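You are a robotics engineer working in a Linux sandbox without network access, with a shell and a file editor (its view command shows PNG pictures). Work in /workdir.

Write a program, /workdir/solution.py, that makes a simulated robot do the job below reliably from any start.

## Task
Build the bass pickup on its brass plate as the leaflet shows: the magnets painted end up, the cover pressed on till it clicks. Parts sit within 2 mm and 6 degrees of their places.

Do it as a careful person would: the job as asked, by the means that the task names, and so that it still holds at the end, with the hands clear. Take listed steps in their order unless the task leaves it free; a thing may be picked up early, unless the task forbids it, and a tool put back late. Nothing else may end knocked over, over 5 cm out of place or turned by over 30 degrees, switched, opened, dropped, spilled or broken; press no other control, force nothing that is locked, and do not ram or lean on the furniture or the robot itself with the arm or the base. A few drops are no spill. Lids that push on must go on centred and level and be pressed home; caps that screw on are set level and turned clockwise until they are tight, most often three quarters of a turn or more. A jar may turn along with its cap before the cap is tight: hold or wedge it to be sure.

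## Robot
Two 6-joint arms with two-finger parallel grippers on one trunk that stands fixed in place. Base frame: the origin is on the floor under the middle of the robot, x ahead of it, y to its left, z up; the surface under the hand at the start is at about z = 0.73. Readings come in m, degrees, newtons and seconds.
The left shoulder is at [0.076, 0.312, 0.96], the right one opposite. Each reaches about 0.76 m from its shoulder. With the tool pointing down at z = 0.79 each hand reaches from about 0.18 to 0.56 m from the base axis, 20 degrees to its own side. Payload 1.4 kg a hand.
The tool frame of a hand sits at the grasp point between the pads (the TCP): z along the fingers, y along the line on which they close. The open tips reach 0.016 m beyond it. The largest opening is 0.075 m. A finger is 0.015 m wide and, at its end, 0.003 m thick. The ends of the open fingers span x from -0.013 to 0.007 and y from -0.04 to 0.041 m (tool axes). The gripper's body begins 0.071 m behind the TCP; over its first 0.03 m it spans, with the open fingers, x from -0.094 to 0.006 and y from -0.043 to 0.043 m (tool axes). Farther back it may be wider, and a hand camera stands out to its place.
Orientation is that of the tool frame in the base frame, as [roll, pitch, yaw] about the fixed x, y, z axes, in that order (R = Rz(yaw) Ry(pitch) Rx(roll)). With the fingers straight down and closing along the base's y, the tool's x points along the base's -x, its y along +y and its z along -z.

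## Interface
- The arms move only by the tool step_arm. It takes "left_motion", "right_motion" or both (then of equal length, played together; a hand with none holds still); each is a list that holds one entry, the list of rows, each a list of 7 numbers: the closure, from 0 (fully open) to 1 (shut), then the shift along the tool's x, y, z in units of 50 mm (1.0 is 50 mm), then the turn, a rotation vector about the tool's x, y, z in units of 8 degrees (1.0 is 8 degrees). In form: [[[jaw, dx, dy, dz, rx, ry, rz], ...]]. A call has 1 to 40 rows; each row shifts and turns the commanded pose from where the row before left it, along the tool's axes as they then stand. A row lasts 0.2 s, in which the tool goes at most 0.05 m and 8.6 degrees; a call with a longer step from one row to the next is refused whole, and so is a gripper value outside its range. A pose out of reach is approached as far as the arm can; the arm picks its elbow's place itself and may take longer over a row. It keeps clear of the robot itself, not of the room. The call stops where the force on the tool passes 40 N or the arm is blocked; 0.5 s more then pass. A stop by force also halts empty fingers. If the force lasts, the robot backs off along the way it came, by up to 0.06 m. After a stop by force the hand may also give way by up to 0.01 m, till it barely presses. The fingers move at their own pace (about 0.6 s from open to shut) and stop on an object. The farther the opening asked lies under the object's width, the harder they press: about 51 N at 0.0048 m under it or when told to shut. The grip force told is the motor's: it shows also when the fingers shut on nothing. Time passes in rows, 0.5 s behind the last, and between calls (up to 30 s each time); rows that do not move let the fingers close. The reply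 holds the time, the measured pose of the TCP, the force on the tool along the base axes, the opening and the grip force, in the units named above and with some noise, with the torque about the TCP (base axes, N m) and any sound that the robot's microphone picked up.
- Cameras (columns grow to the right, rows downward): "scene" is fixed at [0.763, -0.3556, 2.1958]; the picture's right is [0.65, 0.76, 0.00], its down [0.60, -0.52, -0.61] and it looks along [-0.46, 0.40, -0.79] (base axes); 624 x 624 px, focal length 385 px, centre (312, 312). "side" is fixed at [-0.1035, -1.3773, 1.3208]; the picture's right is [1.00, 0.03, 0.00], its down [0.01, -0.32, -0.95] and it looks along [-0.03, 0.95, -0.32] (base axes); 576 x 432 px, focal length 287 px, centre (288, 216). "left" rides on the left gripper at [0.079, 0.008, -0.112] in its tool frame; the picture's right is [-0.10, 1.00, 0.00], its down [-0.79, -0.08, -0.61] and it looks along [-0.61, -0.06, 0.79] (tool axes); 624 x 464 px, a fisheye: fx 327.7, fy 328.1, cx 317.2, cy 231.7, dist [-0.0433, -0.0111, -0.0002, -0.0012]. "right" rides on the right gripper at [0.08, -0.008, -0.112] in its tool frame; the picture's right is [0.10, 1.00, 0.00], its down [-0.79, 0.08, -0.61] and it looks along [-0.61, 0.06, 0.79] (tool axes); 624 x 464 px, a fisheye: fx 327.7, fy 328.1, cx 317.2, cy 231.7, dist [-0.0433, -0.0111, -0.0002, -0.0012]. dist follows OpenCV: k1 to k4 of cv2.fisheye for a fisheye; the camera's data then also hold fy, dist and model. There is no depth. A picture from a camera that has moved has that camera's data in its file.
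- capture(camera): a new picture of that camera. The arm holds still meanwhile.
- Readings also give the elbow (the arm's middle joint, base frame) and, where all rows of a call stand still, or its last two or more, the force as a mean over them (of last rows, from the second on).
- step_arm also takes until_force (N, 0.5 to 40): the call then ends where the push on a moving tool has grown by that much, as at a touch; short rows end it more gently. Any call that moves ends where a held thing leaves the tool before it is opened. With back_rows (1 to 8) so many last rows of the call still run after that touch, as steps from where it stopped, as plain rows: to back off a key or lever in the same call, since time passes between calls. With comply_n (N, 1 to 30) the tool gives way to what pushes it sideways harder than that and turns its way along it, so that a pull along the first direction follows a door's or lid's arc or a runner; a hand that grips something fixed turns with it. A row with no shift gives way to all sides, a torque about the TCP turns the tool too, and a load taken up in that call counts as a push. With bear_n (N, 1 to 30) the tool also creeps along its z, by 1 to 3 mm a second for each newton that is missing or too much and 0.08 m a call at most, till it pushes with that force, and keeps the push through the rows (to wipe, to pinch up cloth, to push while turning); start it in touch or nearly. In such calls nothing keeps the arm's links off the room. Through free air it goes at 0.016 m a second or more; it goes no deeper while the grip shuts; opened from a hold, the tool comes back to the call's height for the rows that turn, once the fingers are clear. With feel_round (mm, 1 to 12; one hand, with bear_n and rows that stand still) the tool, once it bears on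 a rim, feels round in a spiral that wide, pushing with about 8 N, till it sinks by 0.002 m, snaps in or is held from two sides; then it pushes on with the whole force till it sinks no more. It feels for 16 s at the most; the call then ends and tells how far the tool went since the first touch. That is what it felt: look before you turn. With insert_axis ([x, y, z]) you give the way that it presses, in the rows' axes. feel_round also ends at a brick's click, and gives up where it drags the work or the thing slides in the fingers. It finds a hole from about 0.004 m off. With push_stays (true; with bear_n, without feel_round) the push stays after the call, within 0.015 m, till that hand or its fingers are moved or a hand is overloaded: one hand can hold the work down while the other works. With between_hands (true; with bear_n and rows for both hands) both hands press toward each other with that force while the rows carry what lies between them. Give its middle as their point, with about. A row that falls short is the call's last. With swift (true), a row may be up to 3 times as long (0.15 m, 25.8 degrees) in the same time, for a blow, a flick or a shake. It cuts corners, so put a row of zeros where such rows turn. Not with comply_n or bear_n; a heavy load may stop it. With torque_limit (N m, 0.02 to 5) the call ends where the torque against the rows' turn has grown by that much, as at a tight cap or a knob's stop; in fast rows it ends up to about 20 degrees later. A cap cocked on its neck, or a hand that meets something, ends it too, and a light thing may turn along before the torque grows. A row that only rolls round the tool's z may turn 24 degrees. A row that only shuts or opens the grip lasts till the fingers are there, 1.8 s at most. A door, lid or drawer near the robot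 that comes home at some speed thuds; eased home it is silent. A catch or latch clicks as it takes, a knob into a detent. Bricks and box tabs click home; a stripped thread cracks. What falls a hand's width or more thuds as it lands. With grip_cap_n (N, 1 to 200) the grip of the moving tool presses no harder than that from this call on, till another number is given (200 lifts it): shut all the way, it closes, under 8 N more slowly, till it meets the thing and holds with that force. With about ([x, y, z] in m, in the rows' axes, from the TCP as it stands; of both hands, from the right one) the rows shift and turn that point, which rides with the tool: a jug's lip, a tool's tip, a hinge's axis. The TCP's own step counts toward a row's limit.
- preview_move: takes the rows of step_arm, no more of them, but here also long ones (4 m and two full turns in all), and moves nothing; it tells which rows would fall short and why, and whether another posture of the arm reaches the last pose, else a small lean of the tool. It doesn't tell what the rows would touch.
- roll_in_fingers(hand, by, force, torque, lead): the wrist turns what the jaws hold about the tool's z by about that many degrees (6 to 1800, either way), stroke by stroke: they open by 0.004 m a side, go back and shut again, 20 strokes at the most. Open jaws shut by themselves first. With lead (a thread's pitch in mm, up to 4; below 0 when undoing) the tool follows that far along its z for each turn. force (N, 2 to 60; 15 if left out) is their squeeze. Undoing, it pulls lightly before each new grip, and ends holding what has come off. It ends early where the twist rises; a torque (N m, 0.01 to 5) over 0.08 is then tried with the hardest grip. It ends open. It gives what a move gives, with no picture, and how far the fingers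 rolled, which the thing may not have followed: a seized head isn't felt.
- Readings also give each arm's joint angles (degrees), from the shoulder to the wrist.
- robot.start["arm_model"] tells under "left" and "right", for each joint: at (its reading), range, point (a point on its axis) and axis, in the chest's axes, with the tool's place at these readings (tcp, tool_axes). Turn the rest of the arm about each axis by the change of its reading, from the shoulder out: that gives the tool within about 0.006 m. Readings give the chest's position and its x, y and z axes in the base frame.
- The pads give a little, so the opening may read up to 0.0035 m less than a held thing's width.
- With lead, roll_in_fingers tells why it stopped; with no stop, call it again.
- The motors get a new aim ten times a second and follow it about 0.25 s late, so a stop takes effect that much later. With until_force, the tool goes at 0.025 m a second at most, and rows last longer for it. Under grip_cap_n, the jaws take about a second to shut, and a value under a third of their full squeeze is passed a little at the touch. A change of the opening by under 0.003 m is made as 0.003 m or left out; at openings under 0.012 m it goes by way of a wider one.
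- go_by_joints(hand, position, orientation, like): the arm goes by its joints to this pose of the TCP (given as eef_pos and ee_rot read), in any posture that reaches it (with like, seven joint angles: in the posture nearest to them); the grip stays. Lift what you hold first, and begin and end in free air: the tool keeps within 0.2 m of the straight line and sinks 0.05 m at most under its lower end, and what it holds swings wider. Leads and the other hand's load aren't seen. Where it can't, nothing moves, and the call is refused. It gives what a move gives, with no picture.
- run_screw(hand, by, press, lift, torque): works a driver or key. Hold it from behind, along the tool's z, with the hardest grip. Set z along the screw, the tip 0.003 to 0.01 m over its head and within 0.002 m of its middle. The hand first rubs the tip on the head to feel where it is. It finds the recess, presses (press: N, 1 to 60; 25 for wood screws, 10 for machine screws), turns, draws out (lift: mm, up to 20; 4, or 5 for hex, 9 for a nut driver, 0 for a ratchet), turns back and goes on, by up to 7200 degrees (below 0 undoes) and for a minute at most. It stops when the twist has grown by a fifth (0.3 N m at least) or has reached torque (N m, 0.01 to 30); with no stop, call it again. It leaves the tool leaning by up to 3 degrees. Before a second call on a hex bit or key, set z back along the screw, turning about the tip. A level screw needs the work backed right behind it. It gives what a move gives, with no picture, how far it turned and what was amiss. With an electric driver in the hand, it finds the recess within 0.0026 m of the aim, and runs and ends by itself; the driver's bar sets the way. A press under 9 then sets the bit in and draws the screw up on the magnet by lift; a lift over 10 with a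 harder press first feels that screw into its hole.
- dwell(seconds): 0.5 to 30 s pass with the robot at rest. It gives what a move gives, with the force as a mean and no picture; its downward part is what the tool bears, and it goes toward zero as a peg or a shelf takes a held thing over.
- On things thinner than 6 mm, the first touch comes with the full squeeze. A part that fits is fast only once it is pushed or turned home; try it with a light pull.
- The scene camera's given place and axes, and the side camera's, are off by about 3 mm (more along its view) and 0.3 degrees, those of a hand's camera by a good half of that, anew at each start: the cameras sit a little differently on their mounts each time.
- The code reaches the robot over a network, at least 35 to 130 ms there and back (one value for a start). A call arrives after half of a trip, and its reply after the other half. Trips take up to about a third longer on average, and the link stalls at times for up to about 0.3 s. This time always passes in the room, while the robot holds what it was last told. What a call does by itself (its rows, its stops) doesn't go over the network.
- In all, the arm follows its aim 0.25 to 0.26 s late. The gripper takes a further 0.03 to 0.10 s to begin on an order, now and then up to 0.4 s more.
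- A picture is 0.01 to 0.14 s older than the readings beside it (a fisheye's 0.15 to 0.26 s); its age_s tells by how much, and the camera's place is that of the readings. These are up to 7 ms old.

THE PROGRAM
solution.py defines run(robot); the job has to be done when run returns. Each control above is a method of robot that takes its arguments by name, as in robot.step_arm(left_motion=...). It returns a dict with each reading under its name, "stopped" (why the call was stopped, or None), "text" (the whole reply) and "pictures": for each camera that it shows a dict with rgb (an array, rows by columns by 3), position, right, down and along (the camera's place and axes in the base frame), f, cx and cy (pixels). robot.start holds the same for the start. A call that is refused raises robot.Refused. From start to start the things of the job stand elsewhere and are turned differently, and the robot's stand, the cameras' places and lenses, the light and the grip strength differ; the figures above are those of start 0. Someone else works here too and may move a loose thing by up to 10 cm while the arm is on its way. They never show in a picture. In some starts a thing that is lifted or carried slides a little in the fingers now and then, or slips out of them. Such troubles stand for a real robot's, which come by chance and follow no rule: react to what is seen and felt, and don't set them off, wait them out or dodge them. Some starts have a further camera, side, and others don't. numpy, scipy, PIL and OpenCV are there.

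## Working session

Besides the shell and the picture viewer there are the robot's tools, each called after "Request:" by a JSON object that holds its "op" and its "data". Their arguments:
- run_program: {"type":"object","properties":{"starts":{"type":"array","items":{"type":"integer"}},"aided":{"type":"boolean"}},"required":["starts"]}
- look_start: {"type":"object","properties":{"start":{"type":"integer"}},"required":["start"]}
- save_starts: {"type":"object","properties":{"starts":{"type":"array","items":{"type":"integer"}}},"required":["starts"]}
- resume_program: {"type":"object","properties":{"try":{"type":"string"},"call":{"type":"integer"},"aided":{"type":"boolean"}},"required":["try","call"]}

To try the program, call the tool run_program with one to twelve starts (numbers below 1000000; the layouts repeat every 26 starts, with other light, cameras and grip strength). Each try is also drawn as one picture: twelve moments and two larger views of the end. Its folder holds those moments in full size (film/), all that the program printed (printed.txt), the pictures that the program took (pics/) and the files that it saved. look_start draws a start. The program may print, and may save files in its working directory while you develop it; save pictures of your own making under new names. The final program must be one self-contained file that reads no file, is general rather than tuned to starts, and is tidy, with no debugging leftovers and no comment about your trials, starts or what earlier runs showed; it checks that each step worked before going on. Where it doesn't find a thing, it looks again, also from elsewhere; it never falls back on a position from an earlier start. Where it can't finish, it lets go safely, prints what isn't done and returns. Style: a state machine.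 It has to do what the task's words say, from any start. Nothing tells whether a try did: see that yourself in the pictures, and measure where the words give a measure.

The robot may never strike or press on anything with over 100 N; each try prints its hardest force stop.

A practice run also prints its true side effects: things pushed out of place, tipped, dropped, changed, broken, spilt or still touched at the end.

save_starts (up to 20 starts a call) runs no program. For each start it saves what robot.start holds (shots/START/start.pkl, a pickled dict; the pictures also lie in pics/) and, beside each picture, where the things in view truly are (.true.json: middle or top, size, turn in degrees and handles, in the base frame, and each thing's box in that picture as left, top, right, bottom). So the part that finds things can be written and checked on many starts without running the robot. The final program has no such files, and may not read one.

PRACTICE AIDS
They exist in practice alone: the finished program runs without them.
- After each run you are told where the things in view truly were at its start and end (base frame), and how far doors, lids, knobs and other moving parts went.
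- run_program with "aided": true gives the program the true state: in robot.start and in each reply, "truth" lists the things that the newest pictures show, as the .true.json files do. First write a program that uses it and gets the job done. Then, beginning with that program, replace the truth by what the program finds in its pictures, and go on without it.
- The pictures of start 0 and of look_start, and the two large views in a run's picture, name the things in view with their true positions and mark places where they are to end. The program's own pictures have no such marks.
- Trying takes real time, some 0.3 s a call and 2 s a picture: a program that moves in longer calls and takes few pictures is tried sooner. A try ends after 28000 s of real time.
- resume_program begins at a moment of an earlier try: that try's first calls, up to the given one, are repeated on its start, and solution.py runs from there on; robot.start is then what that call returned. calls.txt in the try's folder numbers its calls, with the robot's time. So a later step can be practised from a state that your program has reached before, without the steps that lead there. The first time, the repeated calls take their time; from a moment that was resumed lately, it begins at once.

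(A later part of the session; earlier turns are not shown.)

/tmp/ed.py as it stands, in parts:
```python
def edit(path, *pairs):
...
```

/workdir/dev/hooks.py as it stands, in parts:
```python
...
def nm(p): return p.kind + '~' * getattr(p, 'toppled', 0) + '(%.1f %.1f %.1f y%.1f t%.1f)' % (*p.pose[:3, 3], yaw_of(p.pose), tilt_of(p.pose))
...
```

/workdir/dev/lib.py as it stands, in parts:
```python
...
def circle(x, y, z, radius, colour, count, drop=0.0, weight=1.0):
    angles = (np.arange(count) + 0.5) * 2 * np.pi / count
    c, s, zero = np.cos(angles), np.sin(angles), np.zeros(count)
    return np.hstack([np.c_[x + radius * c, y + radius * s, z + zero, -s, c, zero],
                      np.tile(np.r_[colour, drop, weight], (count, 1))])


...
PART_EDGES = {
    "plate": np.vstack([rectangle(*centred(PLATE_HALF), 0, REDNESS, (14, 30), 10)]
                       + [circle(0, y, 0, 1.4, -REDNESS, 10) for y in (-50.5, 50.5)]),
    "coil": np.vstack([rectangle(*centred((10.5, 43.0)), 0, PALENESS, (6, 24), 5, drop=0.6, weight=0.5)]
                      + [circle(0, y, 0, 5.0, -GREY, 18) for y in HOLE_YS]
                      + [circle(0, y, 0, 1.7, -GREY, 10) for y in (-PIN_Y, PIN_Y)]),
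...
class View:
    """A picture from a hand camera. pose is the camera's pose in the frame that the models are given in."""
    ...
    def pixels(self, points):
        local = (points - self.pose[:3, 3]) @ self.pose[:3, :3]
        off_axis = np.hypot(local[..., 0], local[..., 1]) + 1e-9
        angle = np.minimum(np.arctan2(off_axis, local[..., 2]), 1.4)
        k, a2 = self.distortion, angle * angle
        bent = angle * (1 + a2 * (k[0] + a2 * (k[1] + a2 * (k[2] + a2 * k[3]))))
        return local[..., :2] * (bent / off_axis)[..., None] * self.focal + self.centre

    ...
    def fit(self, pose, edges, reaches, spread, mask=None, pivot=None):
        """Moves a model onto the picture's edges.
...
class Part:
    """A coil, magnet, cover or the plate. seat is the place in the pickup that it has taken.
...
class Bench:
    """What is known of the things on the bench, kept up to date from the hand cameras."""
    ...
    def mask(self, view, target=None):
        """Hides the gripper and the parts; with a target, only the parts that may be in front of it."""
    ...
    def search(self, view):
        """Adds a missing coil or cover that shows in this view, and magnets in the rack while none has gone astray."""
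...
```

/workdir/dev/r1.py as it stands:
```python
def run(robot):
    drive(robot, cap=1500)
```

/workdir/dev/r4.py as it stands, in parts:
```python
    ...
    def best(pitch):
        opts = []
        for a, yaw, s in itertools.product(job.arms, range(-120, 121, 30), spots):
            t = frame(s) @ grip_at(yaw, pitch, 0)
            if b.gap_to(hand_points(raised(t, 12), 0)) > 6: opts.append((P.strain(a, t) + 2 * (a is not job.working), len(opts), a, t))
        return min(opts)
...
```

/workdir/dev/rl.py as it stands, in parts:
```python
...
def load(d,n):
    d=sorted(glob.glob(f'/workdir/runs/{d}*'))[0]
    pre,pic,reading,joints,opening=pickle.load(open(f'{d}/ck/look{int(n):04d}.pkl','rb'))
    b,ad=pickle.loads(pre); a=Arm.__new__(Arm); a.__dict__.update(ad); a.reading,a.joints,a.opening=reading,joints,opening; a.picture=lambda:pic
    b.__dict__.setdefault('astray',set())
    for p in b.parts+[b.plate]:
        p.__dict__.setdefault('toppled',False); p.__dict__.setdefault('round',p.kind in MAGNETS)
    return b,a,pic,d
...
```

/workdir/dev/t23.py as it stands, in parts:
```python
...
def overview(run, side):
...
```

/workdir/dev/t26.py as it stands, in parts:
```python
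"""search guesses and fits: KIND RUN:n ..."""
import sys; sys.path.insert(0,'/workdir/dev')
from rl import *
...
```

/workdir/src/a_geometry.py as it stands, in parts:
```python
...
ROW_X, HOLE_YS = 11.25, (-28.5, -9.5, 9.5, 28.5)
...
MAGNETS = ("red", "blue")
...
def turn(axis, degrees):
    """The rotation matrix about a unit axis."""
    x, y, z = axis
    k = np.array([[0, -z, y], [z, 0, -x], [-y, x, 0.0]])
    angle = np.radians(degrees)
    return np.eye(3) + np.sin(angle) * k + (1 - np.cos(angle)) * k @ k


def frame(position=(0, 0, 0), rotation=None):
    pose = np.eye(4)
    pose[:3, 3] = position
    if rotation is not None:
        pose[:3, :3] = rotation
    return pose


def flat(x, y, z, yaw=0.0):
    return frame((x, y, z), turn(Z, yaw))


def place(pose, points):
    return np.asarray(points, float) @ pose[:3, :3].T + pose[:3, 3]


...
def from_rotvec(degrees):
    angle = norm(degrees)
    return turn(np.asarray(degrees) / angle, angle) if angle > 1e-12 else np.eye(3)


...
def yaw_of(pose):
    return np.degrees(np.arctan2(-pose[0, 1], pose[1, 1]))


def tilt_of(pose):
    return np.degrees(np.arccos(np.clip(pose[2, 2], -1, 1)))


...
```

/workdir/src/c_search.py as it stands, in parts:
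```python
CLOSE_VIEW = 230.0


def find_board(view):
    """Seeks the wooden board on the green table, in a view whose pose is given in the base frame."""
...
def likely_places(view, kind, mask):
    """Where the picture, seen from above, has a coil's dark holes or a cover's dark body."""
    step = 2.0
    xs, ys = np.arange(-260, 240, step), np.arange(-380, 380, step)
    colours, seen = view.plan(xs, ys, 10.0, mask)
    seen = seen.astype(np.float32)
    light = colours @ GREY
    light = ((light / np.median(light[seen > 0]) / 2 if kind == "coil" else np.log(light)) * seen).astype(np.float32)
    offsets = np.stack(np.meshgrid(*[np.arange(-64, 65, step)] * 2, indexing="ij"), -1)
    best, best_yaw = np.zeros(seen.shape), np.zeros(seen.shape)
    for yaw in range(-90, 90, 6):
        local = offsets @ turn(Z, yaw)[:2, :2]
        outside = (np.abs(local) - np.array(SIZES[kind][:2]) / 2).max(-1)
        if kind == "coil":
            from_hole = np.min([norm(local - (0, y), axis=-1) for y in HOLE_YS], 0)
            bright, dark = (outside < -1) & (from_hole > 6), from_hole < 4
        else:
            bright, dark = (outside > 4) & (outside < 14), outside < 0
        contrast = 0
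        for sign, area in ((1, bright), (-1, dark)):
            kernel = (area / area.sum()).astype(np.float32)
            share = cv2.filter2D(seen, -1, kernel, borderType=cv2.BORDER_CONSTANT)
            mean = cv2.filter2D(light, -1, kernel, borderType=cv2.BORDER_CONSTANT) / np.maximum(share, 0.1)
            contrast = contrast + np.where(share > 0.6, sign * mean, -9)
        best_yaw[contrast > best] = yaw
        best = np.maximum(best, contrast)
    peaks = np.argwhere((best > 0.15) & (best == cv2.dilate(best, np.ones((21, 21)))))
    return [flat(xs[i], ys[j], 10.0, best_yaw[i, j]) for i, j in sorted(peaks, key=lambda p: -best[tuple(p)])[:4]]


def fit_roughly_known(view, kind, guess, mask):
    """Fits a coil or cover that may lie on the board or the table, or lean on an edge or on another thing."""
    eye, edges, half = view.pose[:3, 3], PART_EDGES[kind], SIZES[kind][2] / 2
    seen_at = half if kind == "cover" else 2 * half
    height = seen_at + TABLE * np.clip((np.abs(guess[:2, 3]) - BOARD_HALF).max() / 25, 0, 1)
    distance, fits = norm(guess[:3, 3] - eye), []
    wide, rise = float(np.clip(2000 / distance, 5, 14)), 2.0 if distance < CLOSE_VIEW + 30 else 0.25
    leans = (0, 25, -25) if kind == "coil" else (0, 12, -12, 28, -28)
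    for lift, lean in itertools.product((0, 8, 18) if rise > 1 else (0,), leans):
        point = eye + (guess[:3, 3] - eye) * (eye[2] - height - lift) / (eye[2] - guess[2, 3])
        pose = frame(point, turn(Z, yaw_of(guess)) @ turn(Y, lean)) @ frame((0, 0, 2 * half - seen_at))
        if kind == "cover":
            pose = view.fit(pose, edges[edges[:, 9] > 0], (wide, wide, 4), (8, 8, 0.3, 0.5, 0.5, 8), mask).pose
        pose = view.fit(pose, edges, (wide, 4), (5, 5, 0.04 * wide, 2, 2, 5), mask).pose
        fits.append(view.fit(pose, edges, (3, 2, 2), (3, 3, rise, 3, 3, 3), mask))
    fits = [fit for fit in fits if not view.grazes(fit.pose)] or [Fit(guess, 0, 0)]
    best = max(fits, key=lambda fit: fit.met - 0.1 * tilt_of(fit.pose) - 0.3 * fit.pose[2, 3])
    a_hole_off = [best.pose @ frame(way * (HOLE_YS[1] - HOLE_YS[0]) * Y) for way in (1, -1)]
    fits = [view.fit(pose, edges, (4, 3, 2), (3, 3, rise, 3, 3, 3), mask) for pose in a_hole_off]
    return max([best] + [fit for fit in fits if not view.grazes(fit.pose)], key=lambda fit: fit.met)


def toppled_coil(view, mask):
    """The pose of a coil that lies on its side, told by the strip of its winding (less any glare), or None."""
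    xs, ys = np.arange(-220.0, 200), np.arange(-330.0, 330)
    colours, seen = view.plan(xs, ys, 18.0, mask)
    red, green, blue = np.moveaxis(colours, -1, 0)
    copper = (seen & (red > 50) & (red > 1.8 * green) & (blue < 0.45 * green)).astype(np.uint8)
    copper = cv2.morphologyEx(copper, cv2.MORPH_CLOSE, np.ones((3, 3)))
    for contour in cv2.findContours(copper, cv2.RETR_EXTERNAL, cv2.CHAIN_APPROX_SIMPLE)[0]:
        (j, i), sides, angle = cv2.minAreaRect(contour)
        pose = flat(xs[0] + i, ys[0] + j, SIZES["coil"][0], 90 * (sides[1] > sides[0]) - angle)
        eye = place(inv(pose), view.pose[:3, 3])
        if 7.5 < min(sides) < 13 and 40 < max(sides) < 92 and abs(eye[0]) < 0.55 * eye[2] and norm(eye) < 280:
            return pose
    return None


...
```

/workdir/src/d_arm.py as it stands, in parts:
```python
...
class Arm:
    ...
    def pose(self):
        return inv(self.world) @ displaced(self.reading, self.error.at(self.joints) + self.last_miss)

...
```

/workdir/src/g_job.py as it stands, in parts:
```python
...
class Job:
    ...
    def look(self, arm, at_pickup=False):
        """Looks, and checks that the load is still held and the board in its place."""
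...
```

View /tmp/p.png

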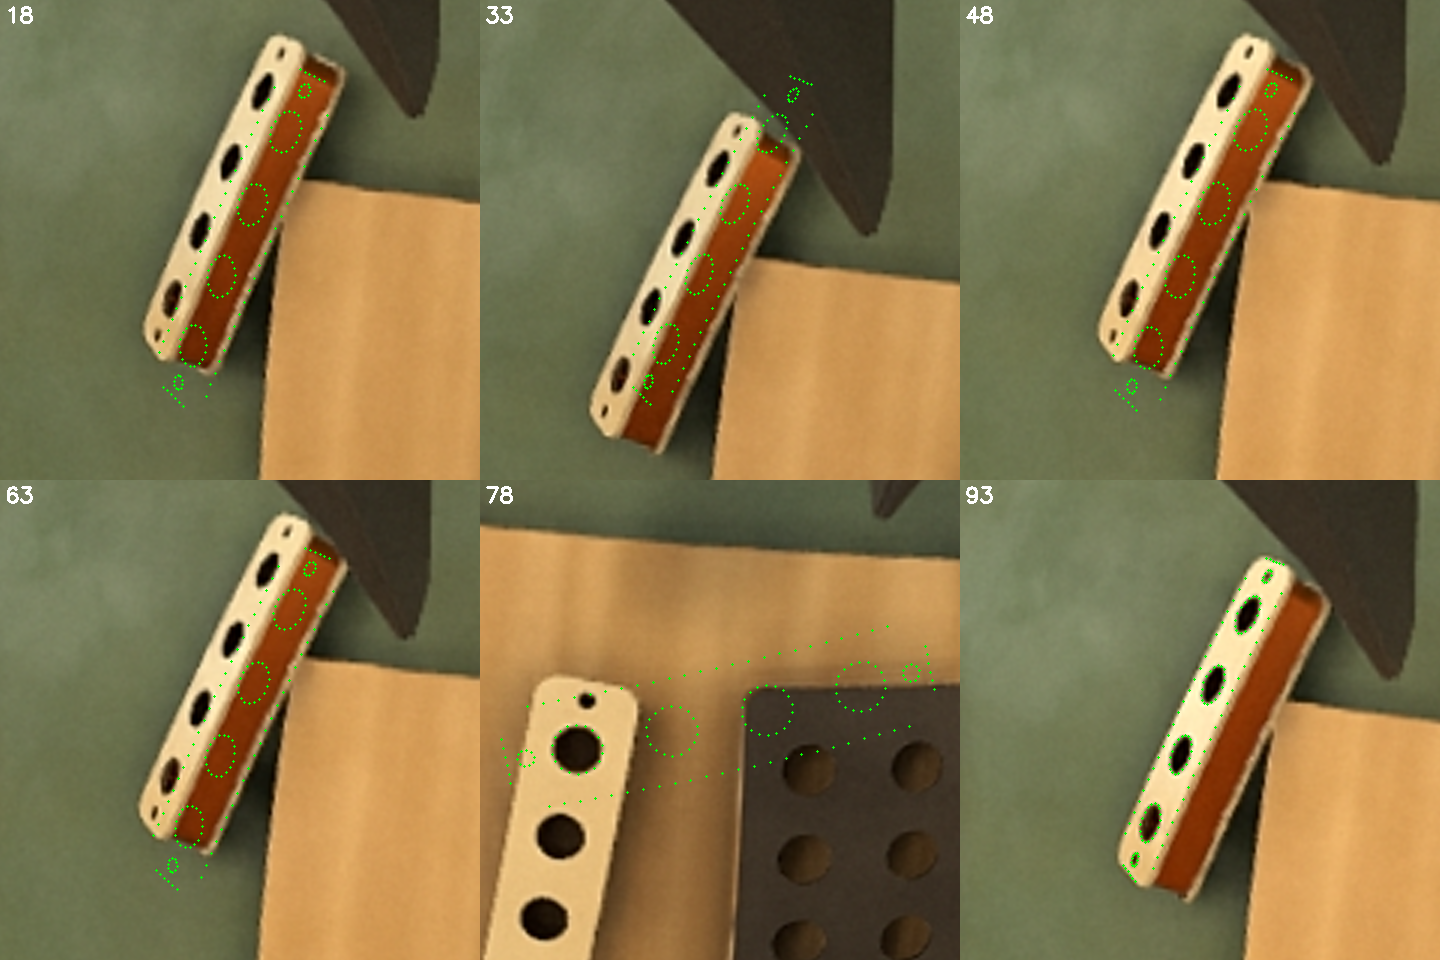

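```bash
cd /workdir && cat > dev/t27.py <<'EOF'
"""overview pictures: how many coils / covers the search finds"""
import sys; sys.path.insert(0,'/workdir/dev')
from t23 import *
tot=0
for run in sys.argv[1:]:
    out=[]
    for side in ('right','left'):
        v,job=overview(run,side)
        if v is None: out.append('no board'); continue
        b=Bench(); b.search(v); ps=[p for p in b.parts if p.kind not in MAGNETS]; tot+=len(ps)
        out.append(side[0]+': '+' '.join(p.kind+'~'*p.toppled+'(%.0f %.0f t%.0f)'%(*p.pose[:2,3],tilt_of(p.pose)) for p in sorted(ps,key=lambda p:(p.kind,p.pose[0,3]))))
    print(run,' | '.join(out),flush=True)
print(tot)
EOF
R=$(cd runs; ls -d 025_* 026_start{20,21,22,23,24,25,26,33} 027_*); python3 dev/t27.py $R > /tmp/old.txt &
mkdir -p /tmp/new && python3 - <<'EOF'
import sys; sys.path.insert(0,'/workdir/dev'); from ed import edit
import time; time.sleep(5)
edit('src/c_search.py',
("bright, dark = (outside < -1) & (from_hole > 6), from_hole < 4","bright, dark = (outside < -6) & (from_hole > 6), from_hole < 4"))
EOF
dev/build.sh dev/r1.py; python3 dev/t27.py $R > /tmp/new.txt; wait; diff /tmp/old.txt /tmp/new.txt | grep -c '^>' ; tail -1 /tmp/old.txt; cat /tmp/new.txt; python3 dev/t26.py coil 027_start59:{18,33,48,63,78,93} | grep -v "guess \[ *[0-9]*\. -13" | grep masked
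```

```text
9
140
025_start55 r: coil(17 -192 t3) coil(108 67 t10) cover(-83 -168 t0) | l: coil(17 -191 t0)
025_start56 r: coil(-111 102 t8) coil(-53 -223 t19) cover(-52 -135 t1) | l: coil(-110 99 t4) coil(-53 -224 t18) cover(-52 -135 t0)
025_start57 r: coil(10 -135 t2) coil(92 127 t0) cover(-80 -144 t1) | l: coil(10 -135 t2) coil(92 127 t1) cover(-80 -144 t1)
025_start60 r: coil(10 -135 t1) coil(85 -168 t1) cover(-103 -212 t7) | l: coil(10 -135 t1) coil(84 -168 t1) cover(-102 -212 t7)
025_start62 r: coil(-52 -225 t29) coil(69 -182 t2) cover(-52 -135 t0) | l: coil(69 -182 t0) cover(-52 -135 t1)
025_start63 r: coil(-103 132 t23) coil(38 -166 t2) | l: coil(-103 131 t25) coil(38 -166 t1) cover(-68 -197 t1)
025_start64 r: coil(31 -120 t3) coil(60 34 t2) cover(-52 -135 t1) | l: coil(31 -120 t2) coil(60 34 t2) cover(-52 -135 t0)
025_start65 r: coil(-74 -134 t1) coil(83 -45 t2) cover(-50 -236 t10) | l: coil(-74 -134 t0) coil(83 -45 t1) cover(-50 -236 t10)
025_start67 r: coil(-88 134 t2) coil(10 -135 t3) cover(-77 -178 t2) | l: coil(-88 134 t0) coil(10 -135 t2) cover(-78 -177 t1)
025_start69 r: coil(-28 -127 t2) cover(15 -236 t8) | l: coil(-28 -127 t2) coil(107 57 t11) cover(14 -237 t9)
025_start70 r: coil(42 -193 t1) coil(106 -45 t17) cover(-57 -230 t8) | l: coil(42 -193 t1)
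025_start71 r: coil(1 -161 t3) coil(104 -88 t11) cover(-93 -222 t8) | l: coil(1 -161 t1)
026_start20 r: coil(-94 136 t0) coil(-15 -226 t31) cover(-53 -135 t1) | l: coil(-94 136 t1) cover(-52 -135 t1)
026_start21 r: coil(10 -135 t3) coil(78 -4 t2) cover(-82 -203 t9) | l: coil(10 -135 t1) coil(78 -4 t2)
026_start22 r: coil(-33 -114 t1) coil(88 -33 t2) cover(-51 -225 t8) | l: coil(-33 -114 t1)
026_start23 r: coil(-42 -223 t2) coil(91 -226 t26) cover(-36 -129 t0) | l: coil(-43 -217 t4) cover(-36 -129 t1)
026_start24 r: coil(19 -146 t2) coil(88 49 t2) cover(-81 -164 t0) | l: coil(19 -146 t3) coil(88 49 t3) cover(-81 -164 t1)
026_start25 r: coil(10 -135 t1) coil(95 -33 t1) | l: coil(10 -135 t2) coil(95 -34 t1) cover(-86 -175 t1)
026_start26 r: coil(-92 136 t1) coil(-89 -227 t8) cover(-8 -230 t12) | l: coil(-92 136 t1) cover(-8 -228 t12)
026_start33 r: coil(10 -135 t2) cover(-52 -135 t1) | l: coil(10 -135 t2) cover(-51 -135 t1)
027_start52 r: coil(-92 136 t2) coil(-89 -227 t9) cover(-8 -230 t13) | l: coil(-92 136 t1) cover(-9 -228 t12)
027_start59 r: coil(10 -135 t2) cover(-52 -135 t1) | l: coil(10 -135 t3) cover(-53 -135 t0)
027_start72 r: coil(-94 136 t0) coil(-15 -226 t31) cover(-52 -135 t1) | l: coil(-94 136 t1) cover(-52 -135 t1)
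027_start73 r: coil(10 -135 t2) coil(78 -4 t3) cover(-82 -202 t9) | l: coil(10 -135 t2) coil(78 -4 t2) cover(-82 -201 t8)
027_start74 r: coil(-33 -114 t1) coil(88 -33 t1) cover(-51 -225 t8) | l: coil(-33 -114 t1)
027_start75 r: coil(-42 -223 t2) coil(91 -226 t27) cover(-36 -129 t1) | l: coil(-43 -217 t4) cover(-36 -129 t1)
027_start76 r: coil(19 -146 t2) coil(88 49 t1) cover(-81 -164 t0) | l: coil(19 -146 t2) coil(88 49 t3) cover(-81 -164 t1)
027_start77 r: coil(10 -135 t1) coil(95 -33 t1) | l: coil(10 -135 t2) coil(95 -34 t2) cover(-86 -175 t0)
142
027_start59:18 True masked guess [ 102. -220.] -18 fit [ 111. -202.    6.] t37 share 0.89 met 136 eye [-220.  -30.  102.]
027_start59:33 True masked guess [ 104. -220.] -18 fit [ 112. -202.    6.] t36 share 0.91 met 139 eye [-221.  -22.  100.]
027_start59:48 True masked guess [ 110. -202.] -18 fit [ 112. -202.    7.] t34 share 0.94 met 143 eye [-215.  -25.  105.]
027_start59:63 True masked guess [ 110. -202.] -18 fit [ 112. -202.    6.] t34 share 0.89 met 134 eye [-217.  -24.  107.]
027_start59:78 True masked guess [ 110. -202.] -18 fit [ 112. -202.    7.] t34 share 0.90 met 137 eye [-216.  -22.  104.]
027_start59:93 True masked guess [ 110. -202.] -18 fit [ 112. -201.    7.] t33 share 0.91 met 139 eye [-212.  -23.  112.]
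```

```bash
cd /workdir && sed -i 's/abs(eye\[0\]) < 0.55 \* eye\[2\]/abs(eye[0]) < 0.45 * eye[2]/' src/c_search.py && dev/build.sh dev/r1.py && sed -n '/STATE 501 t910 survey/,/STATE 558/p' runs/027_start59/log.txt | cut -c1-160 | head -12; python3 dev/t26.py cover 027_start59:{505,509,513,517,521,525} 
```

```text
STATE 501 t910 survey 
 look 505 l ok corr [ 0.02 -0.22  0.26  0.05  0.06  0.01] op 74.9 board:267/284,267/284 plate:30/81 coil:29/58,27/80  
 look 509 l ok corr [ 0.27  1.15 -0.17 -0.01 -0.03  0.15] op 74.9 board:273/281,272/281 plate:28/83 coil:29/56,26/80  
 look 513 l ok corr [ 0.59 -0.85 -0.51 -0.21 -0.23  0.05] op 74.9 board:233/265,..83..,232/265 coil:37/78  
 look 517 l ok corr [-0.22 -1.81  0.52  0.12  0.   -0.16] op 74.9 board:296/316,296/316  
 look 521 l ok corr [ 0.75  0.34 -0.67 -0.12 -0.17 -0.14] op 74.9 board:215/221,215/221  
 look 525 l ok corr [ 0.34 -0.22  0.69 -0.14 -0.25  0.06] op 74.9 board:275/298,275/298  
 look 529 l ok corr [ 0.65 -0.01  0.57  0.13  0.19  0.05] op 74.9 board:184/222,..83..,185/222  
 look 534 r ok corr [ 1.3  -2.5  -0.11  0.12 -0.47 -0.18] op 74.9 board:73/73,73/73  
 look 538 r ok corr [ 1.37  0.11 -0.57  0.13 -0.86  0.06] op 74.9 board:150/177,..83..,153/194  
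 look 543 l ok corr [ 2.04  0.41  0.35 -0.25 -0.25  0.16] op 74.9 board:182/195,182/195  
 look 548 r ok corr [-0.47  0.46  0.04  0.08 -0.34 -0.16] op 74.9 board:191/191,191/191  
027_start59:525 True all guess [ -8. -12.] 0 fit [-7.  1. 18.] t7 share 0.52 met 99 eye [ 88. 160. 192.]
```

View /tmp/p.png

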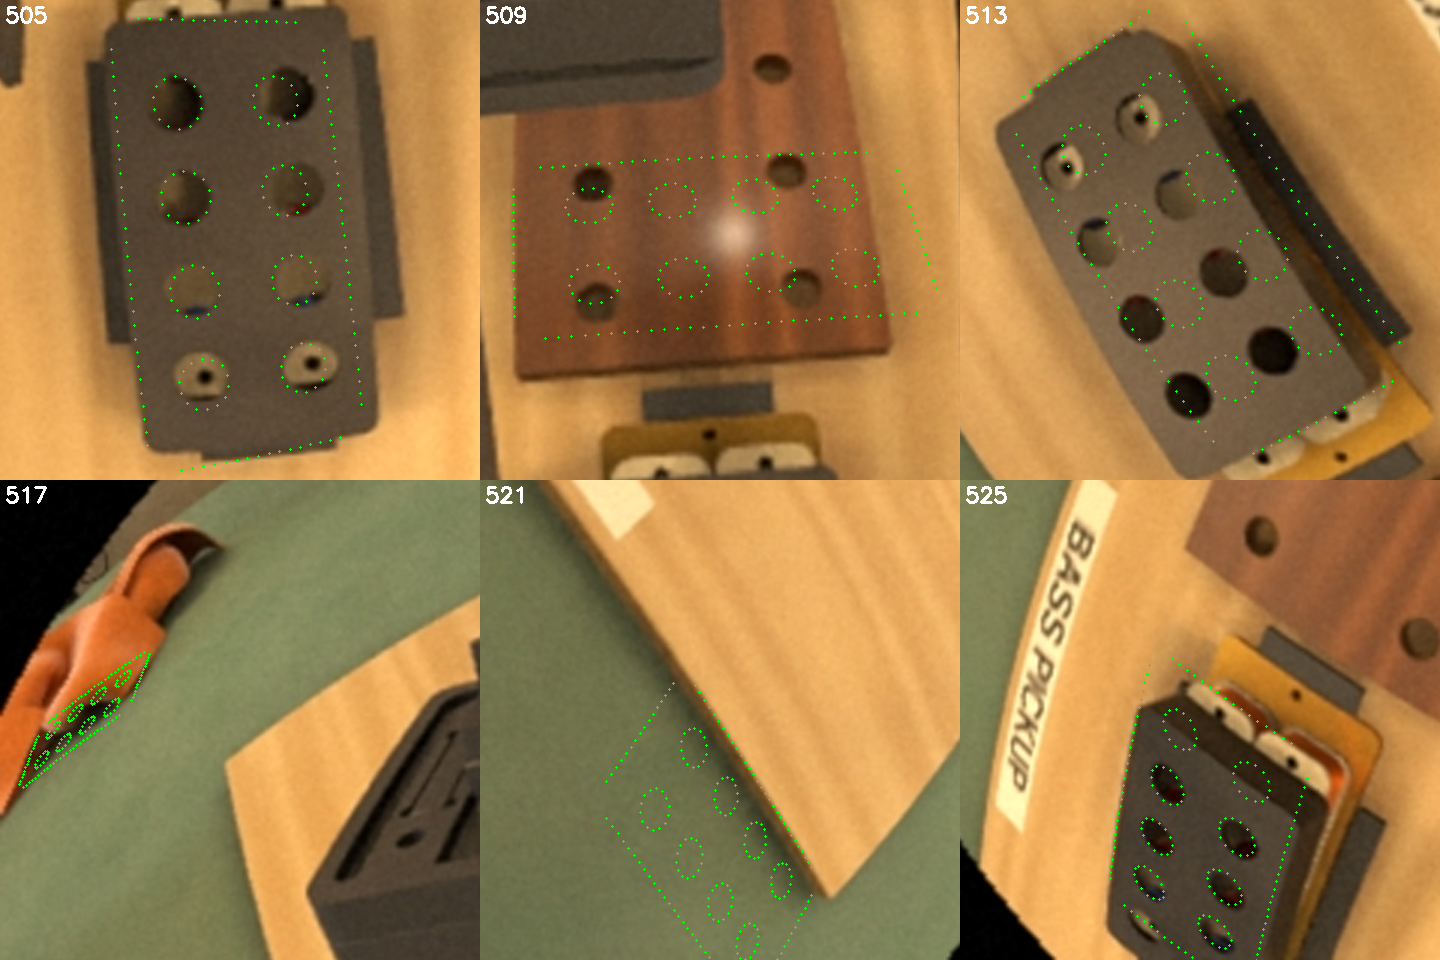

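```bash
cd /workdir && grep -E "STATE.*(approach.*cover|drag|recover|survey|finish|set_down)|STRAY|DROPPED|Error|TEXT|LOST|GONE" runs/027_start{52,73,74,75,76,77}/log.txt | cut -c14-170; python3 - <<'EOF'
import sys; sys.path.insert(0,'/workdir/dev'); from ed import edit
edit('src/c_search.py',
(('''    for lift, lean in itertools.product(''','''    fits = [fit for fit in fits if not view.grazes'''),
'''    for lift, lean in itertools.product((0, 8, 18) if rise > 1 else (0,), leans):
        point = eye + (guess[:3, 3] - eye) * (eye[2] - height - lift) / (eye[2] - guess[2, 3])
        starts = [frame(point, turn(Z, yaw_of(guess)) @ turn(Y, lean)) @ frame((0, 0, 2 * half - seen_at))]
        if kind == "cover":
            starts.append(view.fit(starts[0], edges[edges[:, 9] > 0], (wide, wide, 4), (8, 8, 0.3, 0.5, 0.5, 8), mask).pose)
        for pose in starts:
            pose = view.fit(pose, edges, (wide, 4), (5, 5, 0.04 * wide, 2, 2, 5), mask).pose
            fits.append(view.fit(pose, edges, (3, 2, 2), (3, 3, rise, 3, 3, 3), mask))
'''))
EOF
dev/build.sh dev/r1.py; time python3 dev/t26.py cover 027_start59:{505,509,513,517,521,525,529,538,543,548}
```

```text
t52/log.txt:   TEXT 71 stopped in row 4 (right hand): the held thing left the tool; the commanded pose is now the measured one ['stopped in row 4 (right hand
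t52/log.txt:STATE 71 t98 recover !! 1 stopped in row 4 (right hand): the held thing left the tool; the commanded pose is now the measured one
t52/log.txt:STATE 71 t98 survey 
t52/log.txt:STATE 386 t590 approach right cover(-8.3 -229.8 11.5 y86.8 t12.2) pitch 28 open 63 spin -180 way [0.5 0.5 0. ] 
t52/log.txt:DROPPED cover at row 13 of 18 hand [ 0.68 -3.34 62.91]
t52/log.txt:STATE 407 t618 recover !! 1 the cover part slipped out
t52/log.txt:STATE 407 t618 survey 
t52/log.txt:STATE 411 t628 approach right cover(17.8 -68.3 24.7 y-24.7 t19.9) pitch 42 open 63 spin 0 way [0.5 0.5 0. ] 
t52/log.txt:DROPPED cover at row 4 of 7 hand [-1.49 -5.97 56.79]
t52/log.txt:STATE 437 t663 recover !! 2 the cover part slipped out
t52/log.txt:STATE 437 t663 survey 
t52/log.txt:STATE 441 t673 approach right cover(21.9 -32.8 24.9 y-21.5 t28.9) pitch 42 open 63 spin 0 way [0.5 0.5 0. ] 
t52/log.txt:STATE 521 t793 recover !! 3 the cover part doesn't go into its seat
t52/log.txt:STATE 530 t800 set_down 
t52/log.txt:STATE 538 t811 approach right cover(0.2 -129.5 15.9 y-0.1 t0.0) pitch 36 open 63 spin 0 way [0.5 0.5 0. ] 
t52/log.txt:   TEXT 596 None ['heard: snap']
t52/log.txt:STATE 597 t901 finish !! 0 the cover part doesn't go into its seat
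t73/log.txt:STATE 352 t490 approach right cover(-81.3 -203.2 15.0 y-21.8 t8.8) pitch -24 open 63 spin -180 way [0.5 0.5 0. ] 
t73/log.txt:DROPPED cover at row 27 of 32 hand [-33.68 -30.54  72.69]
t73/log.txt:STATE 373 t520 recover !! 1 the cover part slipped out
t73/log.txt:STATE 373 t520 survey 
t73/log.txt:STATE 377 t530 approach right cover(-52.9 -62.0 16.9 y44.9 t4.0) pitch -24 open 58 spin -180 way [0.5 0.5 0. ] 
t73/log.txt:DROPPED cover at row 28 of 33 hand [-77.27 -28.42  85.82]
t73/log.txt:STATE 398 t561 recover !! 2 the cover part slipped out
t73/log.txt:STATE 398 t561 survey 
t73/log.txt:STATE 402 t568 approach right cover(-73.3 -42.2 16.0 y80.1 t2.8) pitch -16 open 63 spin 0 way [0.5 0.5 0. ] 
t73/log.txt:   TEXT 443 None ['heard: snap']
t73/log.txt:STATE 444 t639 finish !! 0 the cover part slipped out
t74/log.txt:STATE 336 t486 approach right cover(-50.7 -225.2 11.8 y12.8 t7.8) pitch -24 open 63 spin -180 way [0.5 0.5 0. ] 
t74/log.txt:DROPPED cover at row 33 of 38 hand [-46.39 -46.66  79.43]
t74/log.txt:STATE 358 t523 recover !! 1 the cover part slipped out
t74/log.txt:STATE 358 t523 survey 
t74/log.txt:STATE 362 t529 approach left cover(-53.4 -72.1 15.8 y55.5 t1.0) pitch 42 open 63 spin 0 way [0.5 0.5 0. ] 
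t74/log.txt:DROPPED cover at row 14 of 18 hand [-0.11 13.56 59.1 ]
t74/log.txt:STATE 384 t566 recover !! 2 the cover part slipped out
t74/log.txt:STATE 384 t566 survey 
t74/log.txt:STATE 388 t575 approach right cover(-40.2 -9.4 25.4 y12.3 t28.8) pitch -24 open 63 spin 0 way [0.5 0.5 0. ] 
t74/log.txt:   TEXT 468 stopped in row 9 (left hand): the arm was blocked (hand on something outside); the commanded pose is now the measured one ['heard: sn
t74/log.txt:STATE 468 t713 recover !! 1 stopped in row 9 (left hand): the arm was blocked (hand on something outside); the commanded pose is now the measured
t74/log.txt:STATE 470 t715 finish !! 1 stopped in row 9 (left hand): the arm was blocked (hand on something outside); the commanded pose is now the measured 
t75/log.txt: look 66 r ok corr [-0.03 -0.22  0.76 -0.07 -0.03  0.02] op 34.9 board:232/256,..83..,234/258 cover:21/204,..34..,23/204 coil:140/152  ['GONE cov
t75/log.txt:STATE 112 t178 survey 
t75/log.txt:STATE 378 t596 approach right cover(27.7 -137.2 15.9 y-91.1 t0.2) pitch 42 open 63 spin 0 way [0.5 0.5 0. ] 
t75/log.txt:DROPPED cover at row 11 of 16 hand [  6.41 -37.02  67.92]
t75/log.txt:STATE 400 t630 recover !! 1 the cover part slipped out
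t75/log.txt:STATE 400 t630 survey 
t75/log.txt:STATE 404 t639 approach right cover(23.1 -72.6 23.3 y-47.8 t21.4) pitch 36 open 63 spin 0 way [0.5 0.5 0. ] 
t75/log.txt:DROPPED cover at row 9 of 13 hand [-0.65 -6.73 62.69]
t75/log.txt:STATE 425 t675 recover !! 2 the cover part slipped out
t75/log.txt:STATE 425 t675 survey 
t75/log.txt:STATE 430 t687 approach right cover(17.7 -27.2 27.2 y-24.3 t21.8) pitch 42 open 63 spin 0 way [0.5 0.5 0. ] 
t75/log.txt:   TEXT 496 None ['heard: snap']
t75/log.txt:STATE 497 t812 finish !! 0 the cover part slipped out
t76/log.txt: look 257 l LOST corr [ 0.01 -0.23 -0.1  -0.01 -0.   -0.  ] op 8.2 board:137/196,139/196 held:8/14,9/14 load blue(-26.6 179.7 52.0 y-0.0 t0.4) [ 
t76/log.txt:STATE 339 t520 approach right cover(-81.0 -164.2 16.3 y-86.5 t0.5) pitch 36 open 63 spin 0 way [0.5 0.5 0. ] 
t76/log.txt:DROPPED cover at row 5 of 10 hand [-38.17 -88.11  70.32]
t76/log.txt:STATE 361 t553 recover !! 1 the cover part slipped out
t76/log.txt:STATE 361 t553 survey 
t76/log.txt:STATE 365 t560 approach left cover(-55.4 -126.9 16.0 y-67.8 t1.9) pitch -24 open 63 spin -180 way [0.5 0.5 0. ] 
t76/log.txt:DROPPED cover at row 33 of 38 hand [-65.65 -24.06  79.25]
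t76/log.txt:STATE 387 t603 recover !! 2 the cover part slipped out
t76/log.txt:STATE 387 t603 survey 
t76/log.txt:STATE 392 t613 approach left cover(-71.9 -27.3 16.0 y-93.5 t2.4) pitch 28 open 63 spin -180 way [0.5 0.5 0. ] 
t76/log.txt:   TEXT 435 None ['heard: snap']
t76/log.txt:STATE 436 t690 finish !! 0 the cover part slipped out
t77/log.txt:STATE 393 t542 approach right cover(-85.9 -175.7 16.8 y32.1 t0.3) pitch 28 open 63 spin -180 way [0.5 0.5 0. ] 
t77/log.txt:DROPPED cover at row 17 of 22 hand [-54.29 -78.69  79.19]
t77/log.txt:STATE 415 t574 recover !! 1 the cover part slipped out
t77/log.txt:STATE 415 t574 survey 
t77/log.txt:STATE 419 t581 approach right cover(-74.1 -100.0 15.9 y86.0 t0.9) pitch 20 open 63 spin -180 way [0.5 0.5 0. ] 
t77/log.txt:DROPPED cover at row 3 of 8 hand [-52.02 -73.01  69.43]
t77/log.txt:STATE 440 t610 recover !! 2 the cover part slipped out
t77/log.txt:STATE 440 t610 survey 
t77/log.txt:STATE 444 t616 approach left cover(-64.4 -89.8 16.6 y-82.3 t0.5) pitch 36 open 63 spin -180 way [0.5 0.5 0. ] 
t77/log.txt:   TEXT 495 None ['heard: snap']
t77/log.txt:STATE 496 t711 finish !! 0 the cover part slipped out
027_start59:505 True all guess [ -4. -12.] 0 fit [ -1. -10.  25.] t8 share 0.58 met 118 eye [ -5.  32. 195.]
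027_start59:509 True all guess [ -4. -12.] 0 fit [ -1. -10.  25.] t8 share 0.57 met 116 eye [ -8.  32. 192.]
027_start59:525 True all guess [ -8. -12.] 0 fit [-7.  1. 18.] t7 share 0.52 met 99 eye [ 88. 160. 192.]
real	0m31.681s
user	0m31.153s
sys	0m0.112s
```

```bash
cd /workdir && cat > /tmp/t.py <<'EOF'
import sys; sys.path.insert(0,'/workdir/dev')
from rl import *
ims=[]
for n in (505,513,525):
    b,a,pic,d=load('027_start59',n); v=b.look(a); E=PART_EDGES['cover']
    f=v.fit(flat(-1,-9,32.6),E,(6,4,3,2,2),(3,3,3,3,3,3)); print(n,nm(Part('cover',f.pose)),f.met,f.shown)
    im=cv2.resize(pic['rgb'][...,::-1],None,fx=3,fy=3,interpolation=cv2.INTER_CUBIC)
    px=v.pixels(place(f.pose,E[:,:3]))*3+1
    for q in px: cv2.circle(im,tuple(int(x) for x in np.round(q)),1,(0,255,0),-1)
    c=np.clip(px.mean(0).astype(int),280,(1872-280,1392-280)); ims.append(im[c[1]-280:c[1]+280,c[0]-280:c[0]+280][::-1,::-1].copy())
    log=[]; _f=View.fit
    def g(self,*a,**k):
        r=_f(self,*a,**k); log.append((a[2],a[0],r)); return r
    View.fit=g; gs=likely_places(v,'cover',v.blind); fit_roughly_known(v,'cover',gs[0],v.blind); View.fit=_f
    if n==505:
      for reach,p0,r in log:
        if len(reach)==2: s=nm(Part('cover',p0))
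        if reach==(3,2,2): print('  ',s,'->',nm(Part('cover',r.pose)),r.met)
cv2.imwrite('/tmp/p.png',np.hstack(ims))
EOF
python3 /tmp/t.py
```

```text
505 cover(-1.4 -10.5 28.4 y0.1 t2.8) 97 204
   cover(-4.0 -12.1 16.0 y-0.0 t0.0) -> cover(-1.4 -9.9 19.7 y-0.2 t0.7) 73
   cover(-5.0 -12.9 16.0 y6.0 t0.0) -> cover(-5.0 -11.8 16.9 y6.0 t3.0) 38
   cover(-2.3 -12.1 15.8 y-0.0 t12.0) -> cover(-1.3 -9.5 17.1 y0.4 t8.5) 58
   cover(-3.4 -13.4 16.1 y5.7 t12.0) -> cover(-3.5 -12.4 16.4 y6.0 t11.9) 47
   cover(-5.6 -12.1 15.8 y-0.0 t12.0) -> cover(-5.8 -13.0 16.7 y4.4 t14.9) 47
   cover(-6.2 -13.0 15.7 y5.8 t12.0) -> cover(-6.5 -13.0 15.5 y5.9 t14.0) 33
   cover(-0.2 -12.1 15.1 y-0.0 t28.0) -> cover(-2.0 -10.2 17.9 y1.8 t28.8) 51
   cover(-1.0 -12.4 15.5 y5.2 t28.0) -> cover(-1.2 -10.4 16.3 y6.0 t26.1) 47
   cover(-7.7 -12.1 15.1 y-0.0 t28.0) -> cover(-8.5 -12.8 15.1 y5.3 t26.7) 39
   cover(-9.2 -13.2 14.3 y6.0 t28.0) -> cover(-8.9 -13.0 15.1 y6.1 t26.6) 39
   cover(-4.1 -11.8 24.0 y-0.0 t0.0) -> cover(-1.5 -10.3 25.1 y-0.1 t8.0) 118
   cover(-4.1 -9.9 24.0 y4.5 t0.0) -> cover(-3.8 -9.5 24.3 y4.0 t0.9) 53
   cover(-2.4 -11.8 23.8 y-0.0 t12.0) -> cover(-1.3 -10.3 25.3 y0.1 t8.7) 105
   cover(-2.9 -9.3 24.0 y3.4 t12.0) -> cover(-2.6 -9.4 25.5 y2.7 t12.6) 68
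   cover(-5.7 -11.8 23.8 y-0.0 t12.0) -> cover(-5.8 -10.3 25.7 y2.8 t13.4) 46
   cover(-5.7 -10.8 23.9 y3.8 t12.0) -> cover(-4.5 -10.3 25.5 y4.3 t9.2) 42
   cover(-0.3 -11.8 23.1 y-0.0 t28.0) -> cover(-2.0 -10.2 23.6 y0.3 t26.8) 81
   cover(-1.8 -10.0 23.9 y0.0 t28.0) -> cover(-2.0 -10.3 23.9 y0.2 t26.2) 79
   cover(-7.8 -11.8 23.1 y-0.0 t28.0) -> cover(-8.2 -11.0 22.2 y5.0 t27.9) 36
   cover(-8.8 -11.1 22.5 y5.6 t28.0) -> cover(-9.4 -11.0 22.6 y6.1 t30.2) 41
   cover(-4.2 -11.5 34.0 y-0.0 t0.0) -> cover(-4.6 -11.0 35.8 y0.4 t3.4) 73
   cover(-4.7 -11.3 34.0 y0.5 t0.0) -> cover(-4.6 -11.0 35.8 y0.4 t3.4) 68
   cover(-2.5 -11.5 33.8 y-0.0 t12.0) -> cover(-2.4 -11.1 35.6 y0.2 t15.1) 64
   cover(-3.1 -11.2 34.0 y0.9 t12.0) -> cover(-2.3 -11.0 35.8 y0.2 t15.4) 66
   cover(-5.8 -11.5 33.8 y-0.0 t12.0) -> cover(-6.2 -9.8 35.1 y0.5 t14.6) 69
   cover(-5.8 -8.6 33.8 y1.0 t12.0) -> cover(-6.3 -7.6 33.8 y0.9 t14.6) 64
   cover(-0.4 -11.5 33.1 y-0.0 t28.0) -> cover(-0.6 -10.9 32.7 y1.3 t23.9) 62
   cover(-0.1 -10.0 32.9 y1.7 t27.9) -> cover(-0.7 -11.0 32.8 y1.4 t23.0) 61
   cover(-7.9 -11.5 33.1 y-0.0 t28.0) -> cover(-7.9 -9.4 34.5 y0.5 t23.7) 48
   cover(-8.9 -8.7 32.6 y1.6 t28.0) -> cover(-8.7 -7.3 33.0 y1.0 t26.6) 58
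513 cover(-2.5 -10.7 28.5 y-1.4 t6.4) 139 204
525 cover(-1.3 -10.0 26.9 y0.0 t8.5) 146 157
```

View /tmp/p.png

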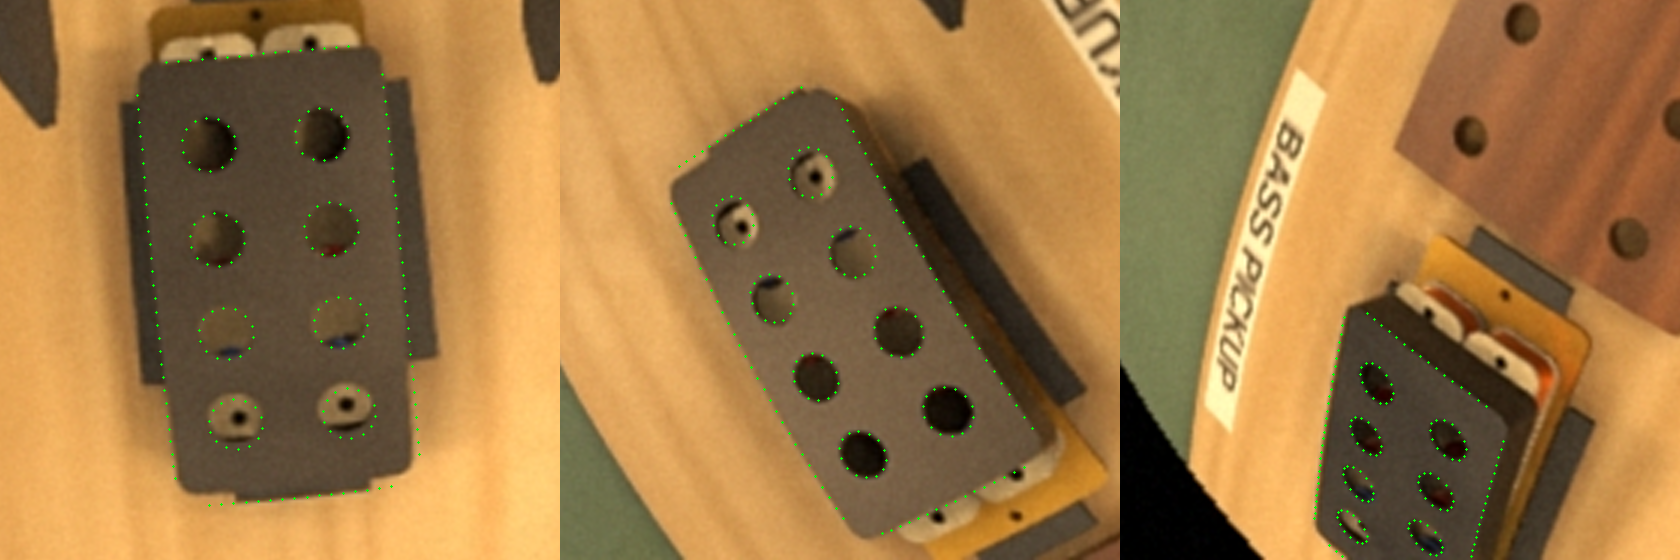

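```bash
cd /workdir && python3 - <<'EOF'
import sys; sys.path.insert(0,'/workdir/dev'); from ed import edit
edit('src/c_search.py',
('''CLOSE_VIEW = 230.0
''','''CLOSE_VIEW = 230.0
LEANS = {"coil": [(0, 0, 0), (0, 25, 0), (0, -25, 0)],
         "cover": [(0, 0, 0), (0, 12, 0), (0, -12, 0), (12, 0, 0), (-12, 0, 0), (0, 28, 0), (0, -28, 0)]}
'''),
('''    leans = (0, 25, -25) if kind == "coil" else (0, 12, -12, 28, -28)
''',''),
("if rise > 1 else (0,), leans):","if rise > 1 else (0,), LEANS[kind]):"),
("turn(Z, yaw_of(guess)) @ turn(Y, lean))","turn(Z, yaw_of(guess)) @ from_rotvec(lean))"),
('''            fits.append(view.fit(pose, edges, (3, 2, 2), (3, 3, rise, 3, 3, 3), mask))
''','''            fits.append(view.fit(pose, edges, (3, 2, 2), (3, 3, rise, 3, 3, 3), mask))
'''),
('''    a_hole_off = [best.pose @ frame(way * (HOLE_YS[1] - HOLE_YS[0]) * Y) for way in (1, -1)]
    fits = [view.fit(pose, edges, (4, 3, 2), (3, 3, rise, 3, 3, 3), mask) for pose in a_hole_off]
''','''    by_holes = [best.pose @ frame(holes * (HOLE_YS[1] - HOLE_YS[0]) * Y) for holes in (0, 1, -1)]
    fits = [view.fit(pose, edges, (4, 3, 2), (3, 3, rise, 3, 3, 3), mask) for pose in by_holes]
'''))
EOF
dev/build.sh dev/r1.py; cat > dev/t28.py <<'EOF'
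"""cover fits in survey views: RUN x y n..."""
import sys; sys.path.insert(0,'/workdir/dev')
from rl import *
run=sys.argv[1]; xy=np.array(sys.argv[2:4],float)
for n in sys.argv[4:]:
    b,a,pic,d=load(run,n); v=b.look(a); out=[]; t=time.time()
    b.parts=[p for p in b.parts if p.kind!='cover']
    for m in (b.mask(v),v.blind):
      for g in likely_places(v,'cover',m):
        f=fit_roughly_known(v,'cover',g,m)
        if f.share>.42 and f.met>60: out.append('%s(%.0f %.0f %.0f t%.0f %.2f %d d%.0f)'%('ok' if norm(f.pose[:2,3]-xy)<5 else 'BAD',*f.pose[:3,3],tilt_of(f.pose),f.share,f.met,norm(f.pose[:3,3]-v.pose[:3,3])))
    print(run,n,v.located,*out,'%.0fs'%(time.time()-t),flush=True)
EOF
N=$(ls runs/027_start59/ck | grep look | sed 's/look0*//; s/.pkl//' | awk '$1>501 && $1<558'); python3 dev/t28.py 027_start59 -1.3 -10 $N > /tmp/a1.txt & python3 dev/t28.py 027_start72 -52 -135 $(ls runs/027_start72/ck | grep look | sed 's/look0*//; s/.pkl//' | awk '$1>41 && $1<95'); wait; cat /tmp/a1.txt
```

```text
027_start72 45 True ok(-52 -135 16 t2 0.89 112 d219) ok(-52 -135 16 t2 0.89 112 d219) 3s
027_start72 49 True ok(-52 -135 15 t1 0.86 172 d217) BAD(129 378 8 t6 0.43 87 d621) ok(-52 -135 15 t1 0.86 172 d217) BAD(129 378 8 t6 0.43 87 d621) 4s
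027_start72 53 False BAD(-50 -175 16 t1 0.47 76 d233) BAD(-50 -175 16 t1 0.47 76 d233) 5s
027_start72 57 True ok(-52 -135 16 t1 0.97 198 d207) ok(-52 -135 16 t1 0.97 198 d207) 4s
027_start72 61 True ok(-52 -135 16 t1 0.98 200 d245) ok(-52 -135 16 t1 0.98 200 d245) 6s
027_start72 65 True ok(-52 -135 16 t0 0.96 195 d240) ok(-52 -135 16 t0 0.96 195 d240) 4s
027_start72 69 True 5s
027_start72 73 True BAD(1 91 15 t14 0.43 88 d239) 4s
027_start72 77 True BAD(-1 163 17 t8 0.42 67 d309) BAD(6 161 16 t2 0.45 91 d313) BAD(-2 91 16 t11 0.47 95 d280) 3s
027_start72 82 True 5s
027_start72 86 True 3s
027_start72 90 True ok(-55 -131 16 t12 0.64 130 d401) ok(-52 -136 16 t1 0.95 194 d406) BAD(-1 173 15 t11 0.43 68 d258) ok(-55 -131 16 t12 0.64 130 d401) ok(-52 -136 16 t1 0.95 194 d406) 4s
027_start72 94 True 4s
027_start59 505 True ok(-2 -10 26 t9 0.59 120 d197) 4s
027_start59 509 True ok(-1 -10 25 t8 0.57 116 d195) 4s
027_start59 513 True 4s
027_start59 517 True BAD(177 -344 6 t1 0.43 75 d546) BAD(177 -344 6 t1 0.43 75 d546) 5s
027_start59 521 True 4s
027_start59 525 True BAD(18 146 21 t25 0.46 67 d215) BAD(-7 1 18 t7 0.52 99 d265) BAD(18 146 21 t25 0.46 67 d215) 4s
027_start59 529 True BAD(2 169 14 t14 0.44 80 d231) BAD(2 169 14 t14 0.44 80 d231) 5s
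027_start59 534 True 4s
027_start59 538 True 3s
027_start59 543 True BAD(24 110 15 t25 0.42 85 d293) BAD(24 110 15 t25 0.42 85 d293) 4s
027_start59 548 True 3s
027_start59 553 True BAD(4 171 15 t12 0.50 66 d224) BAD(4 171 15 t12 0.50 66 d224) 5s
```

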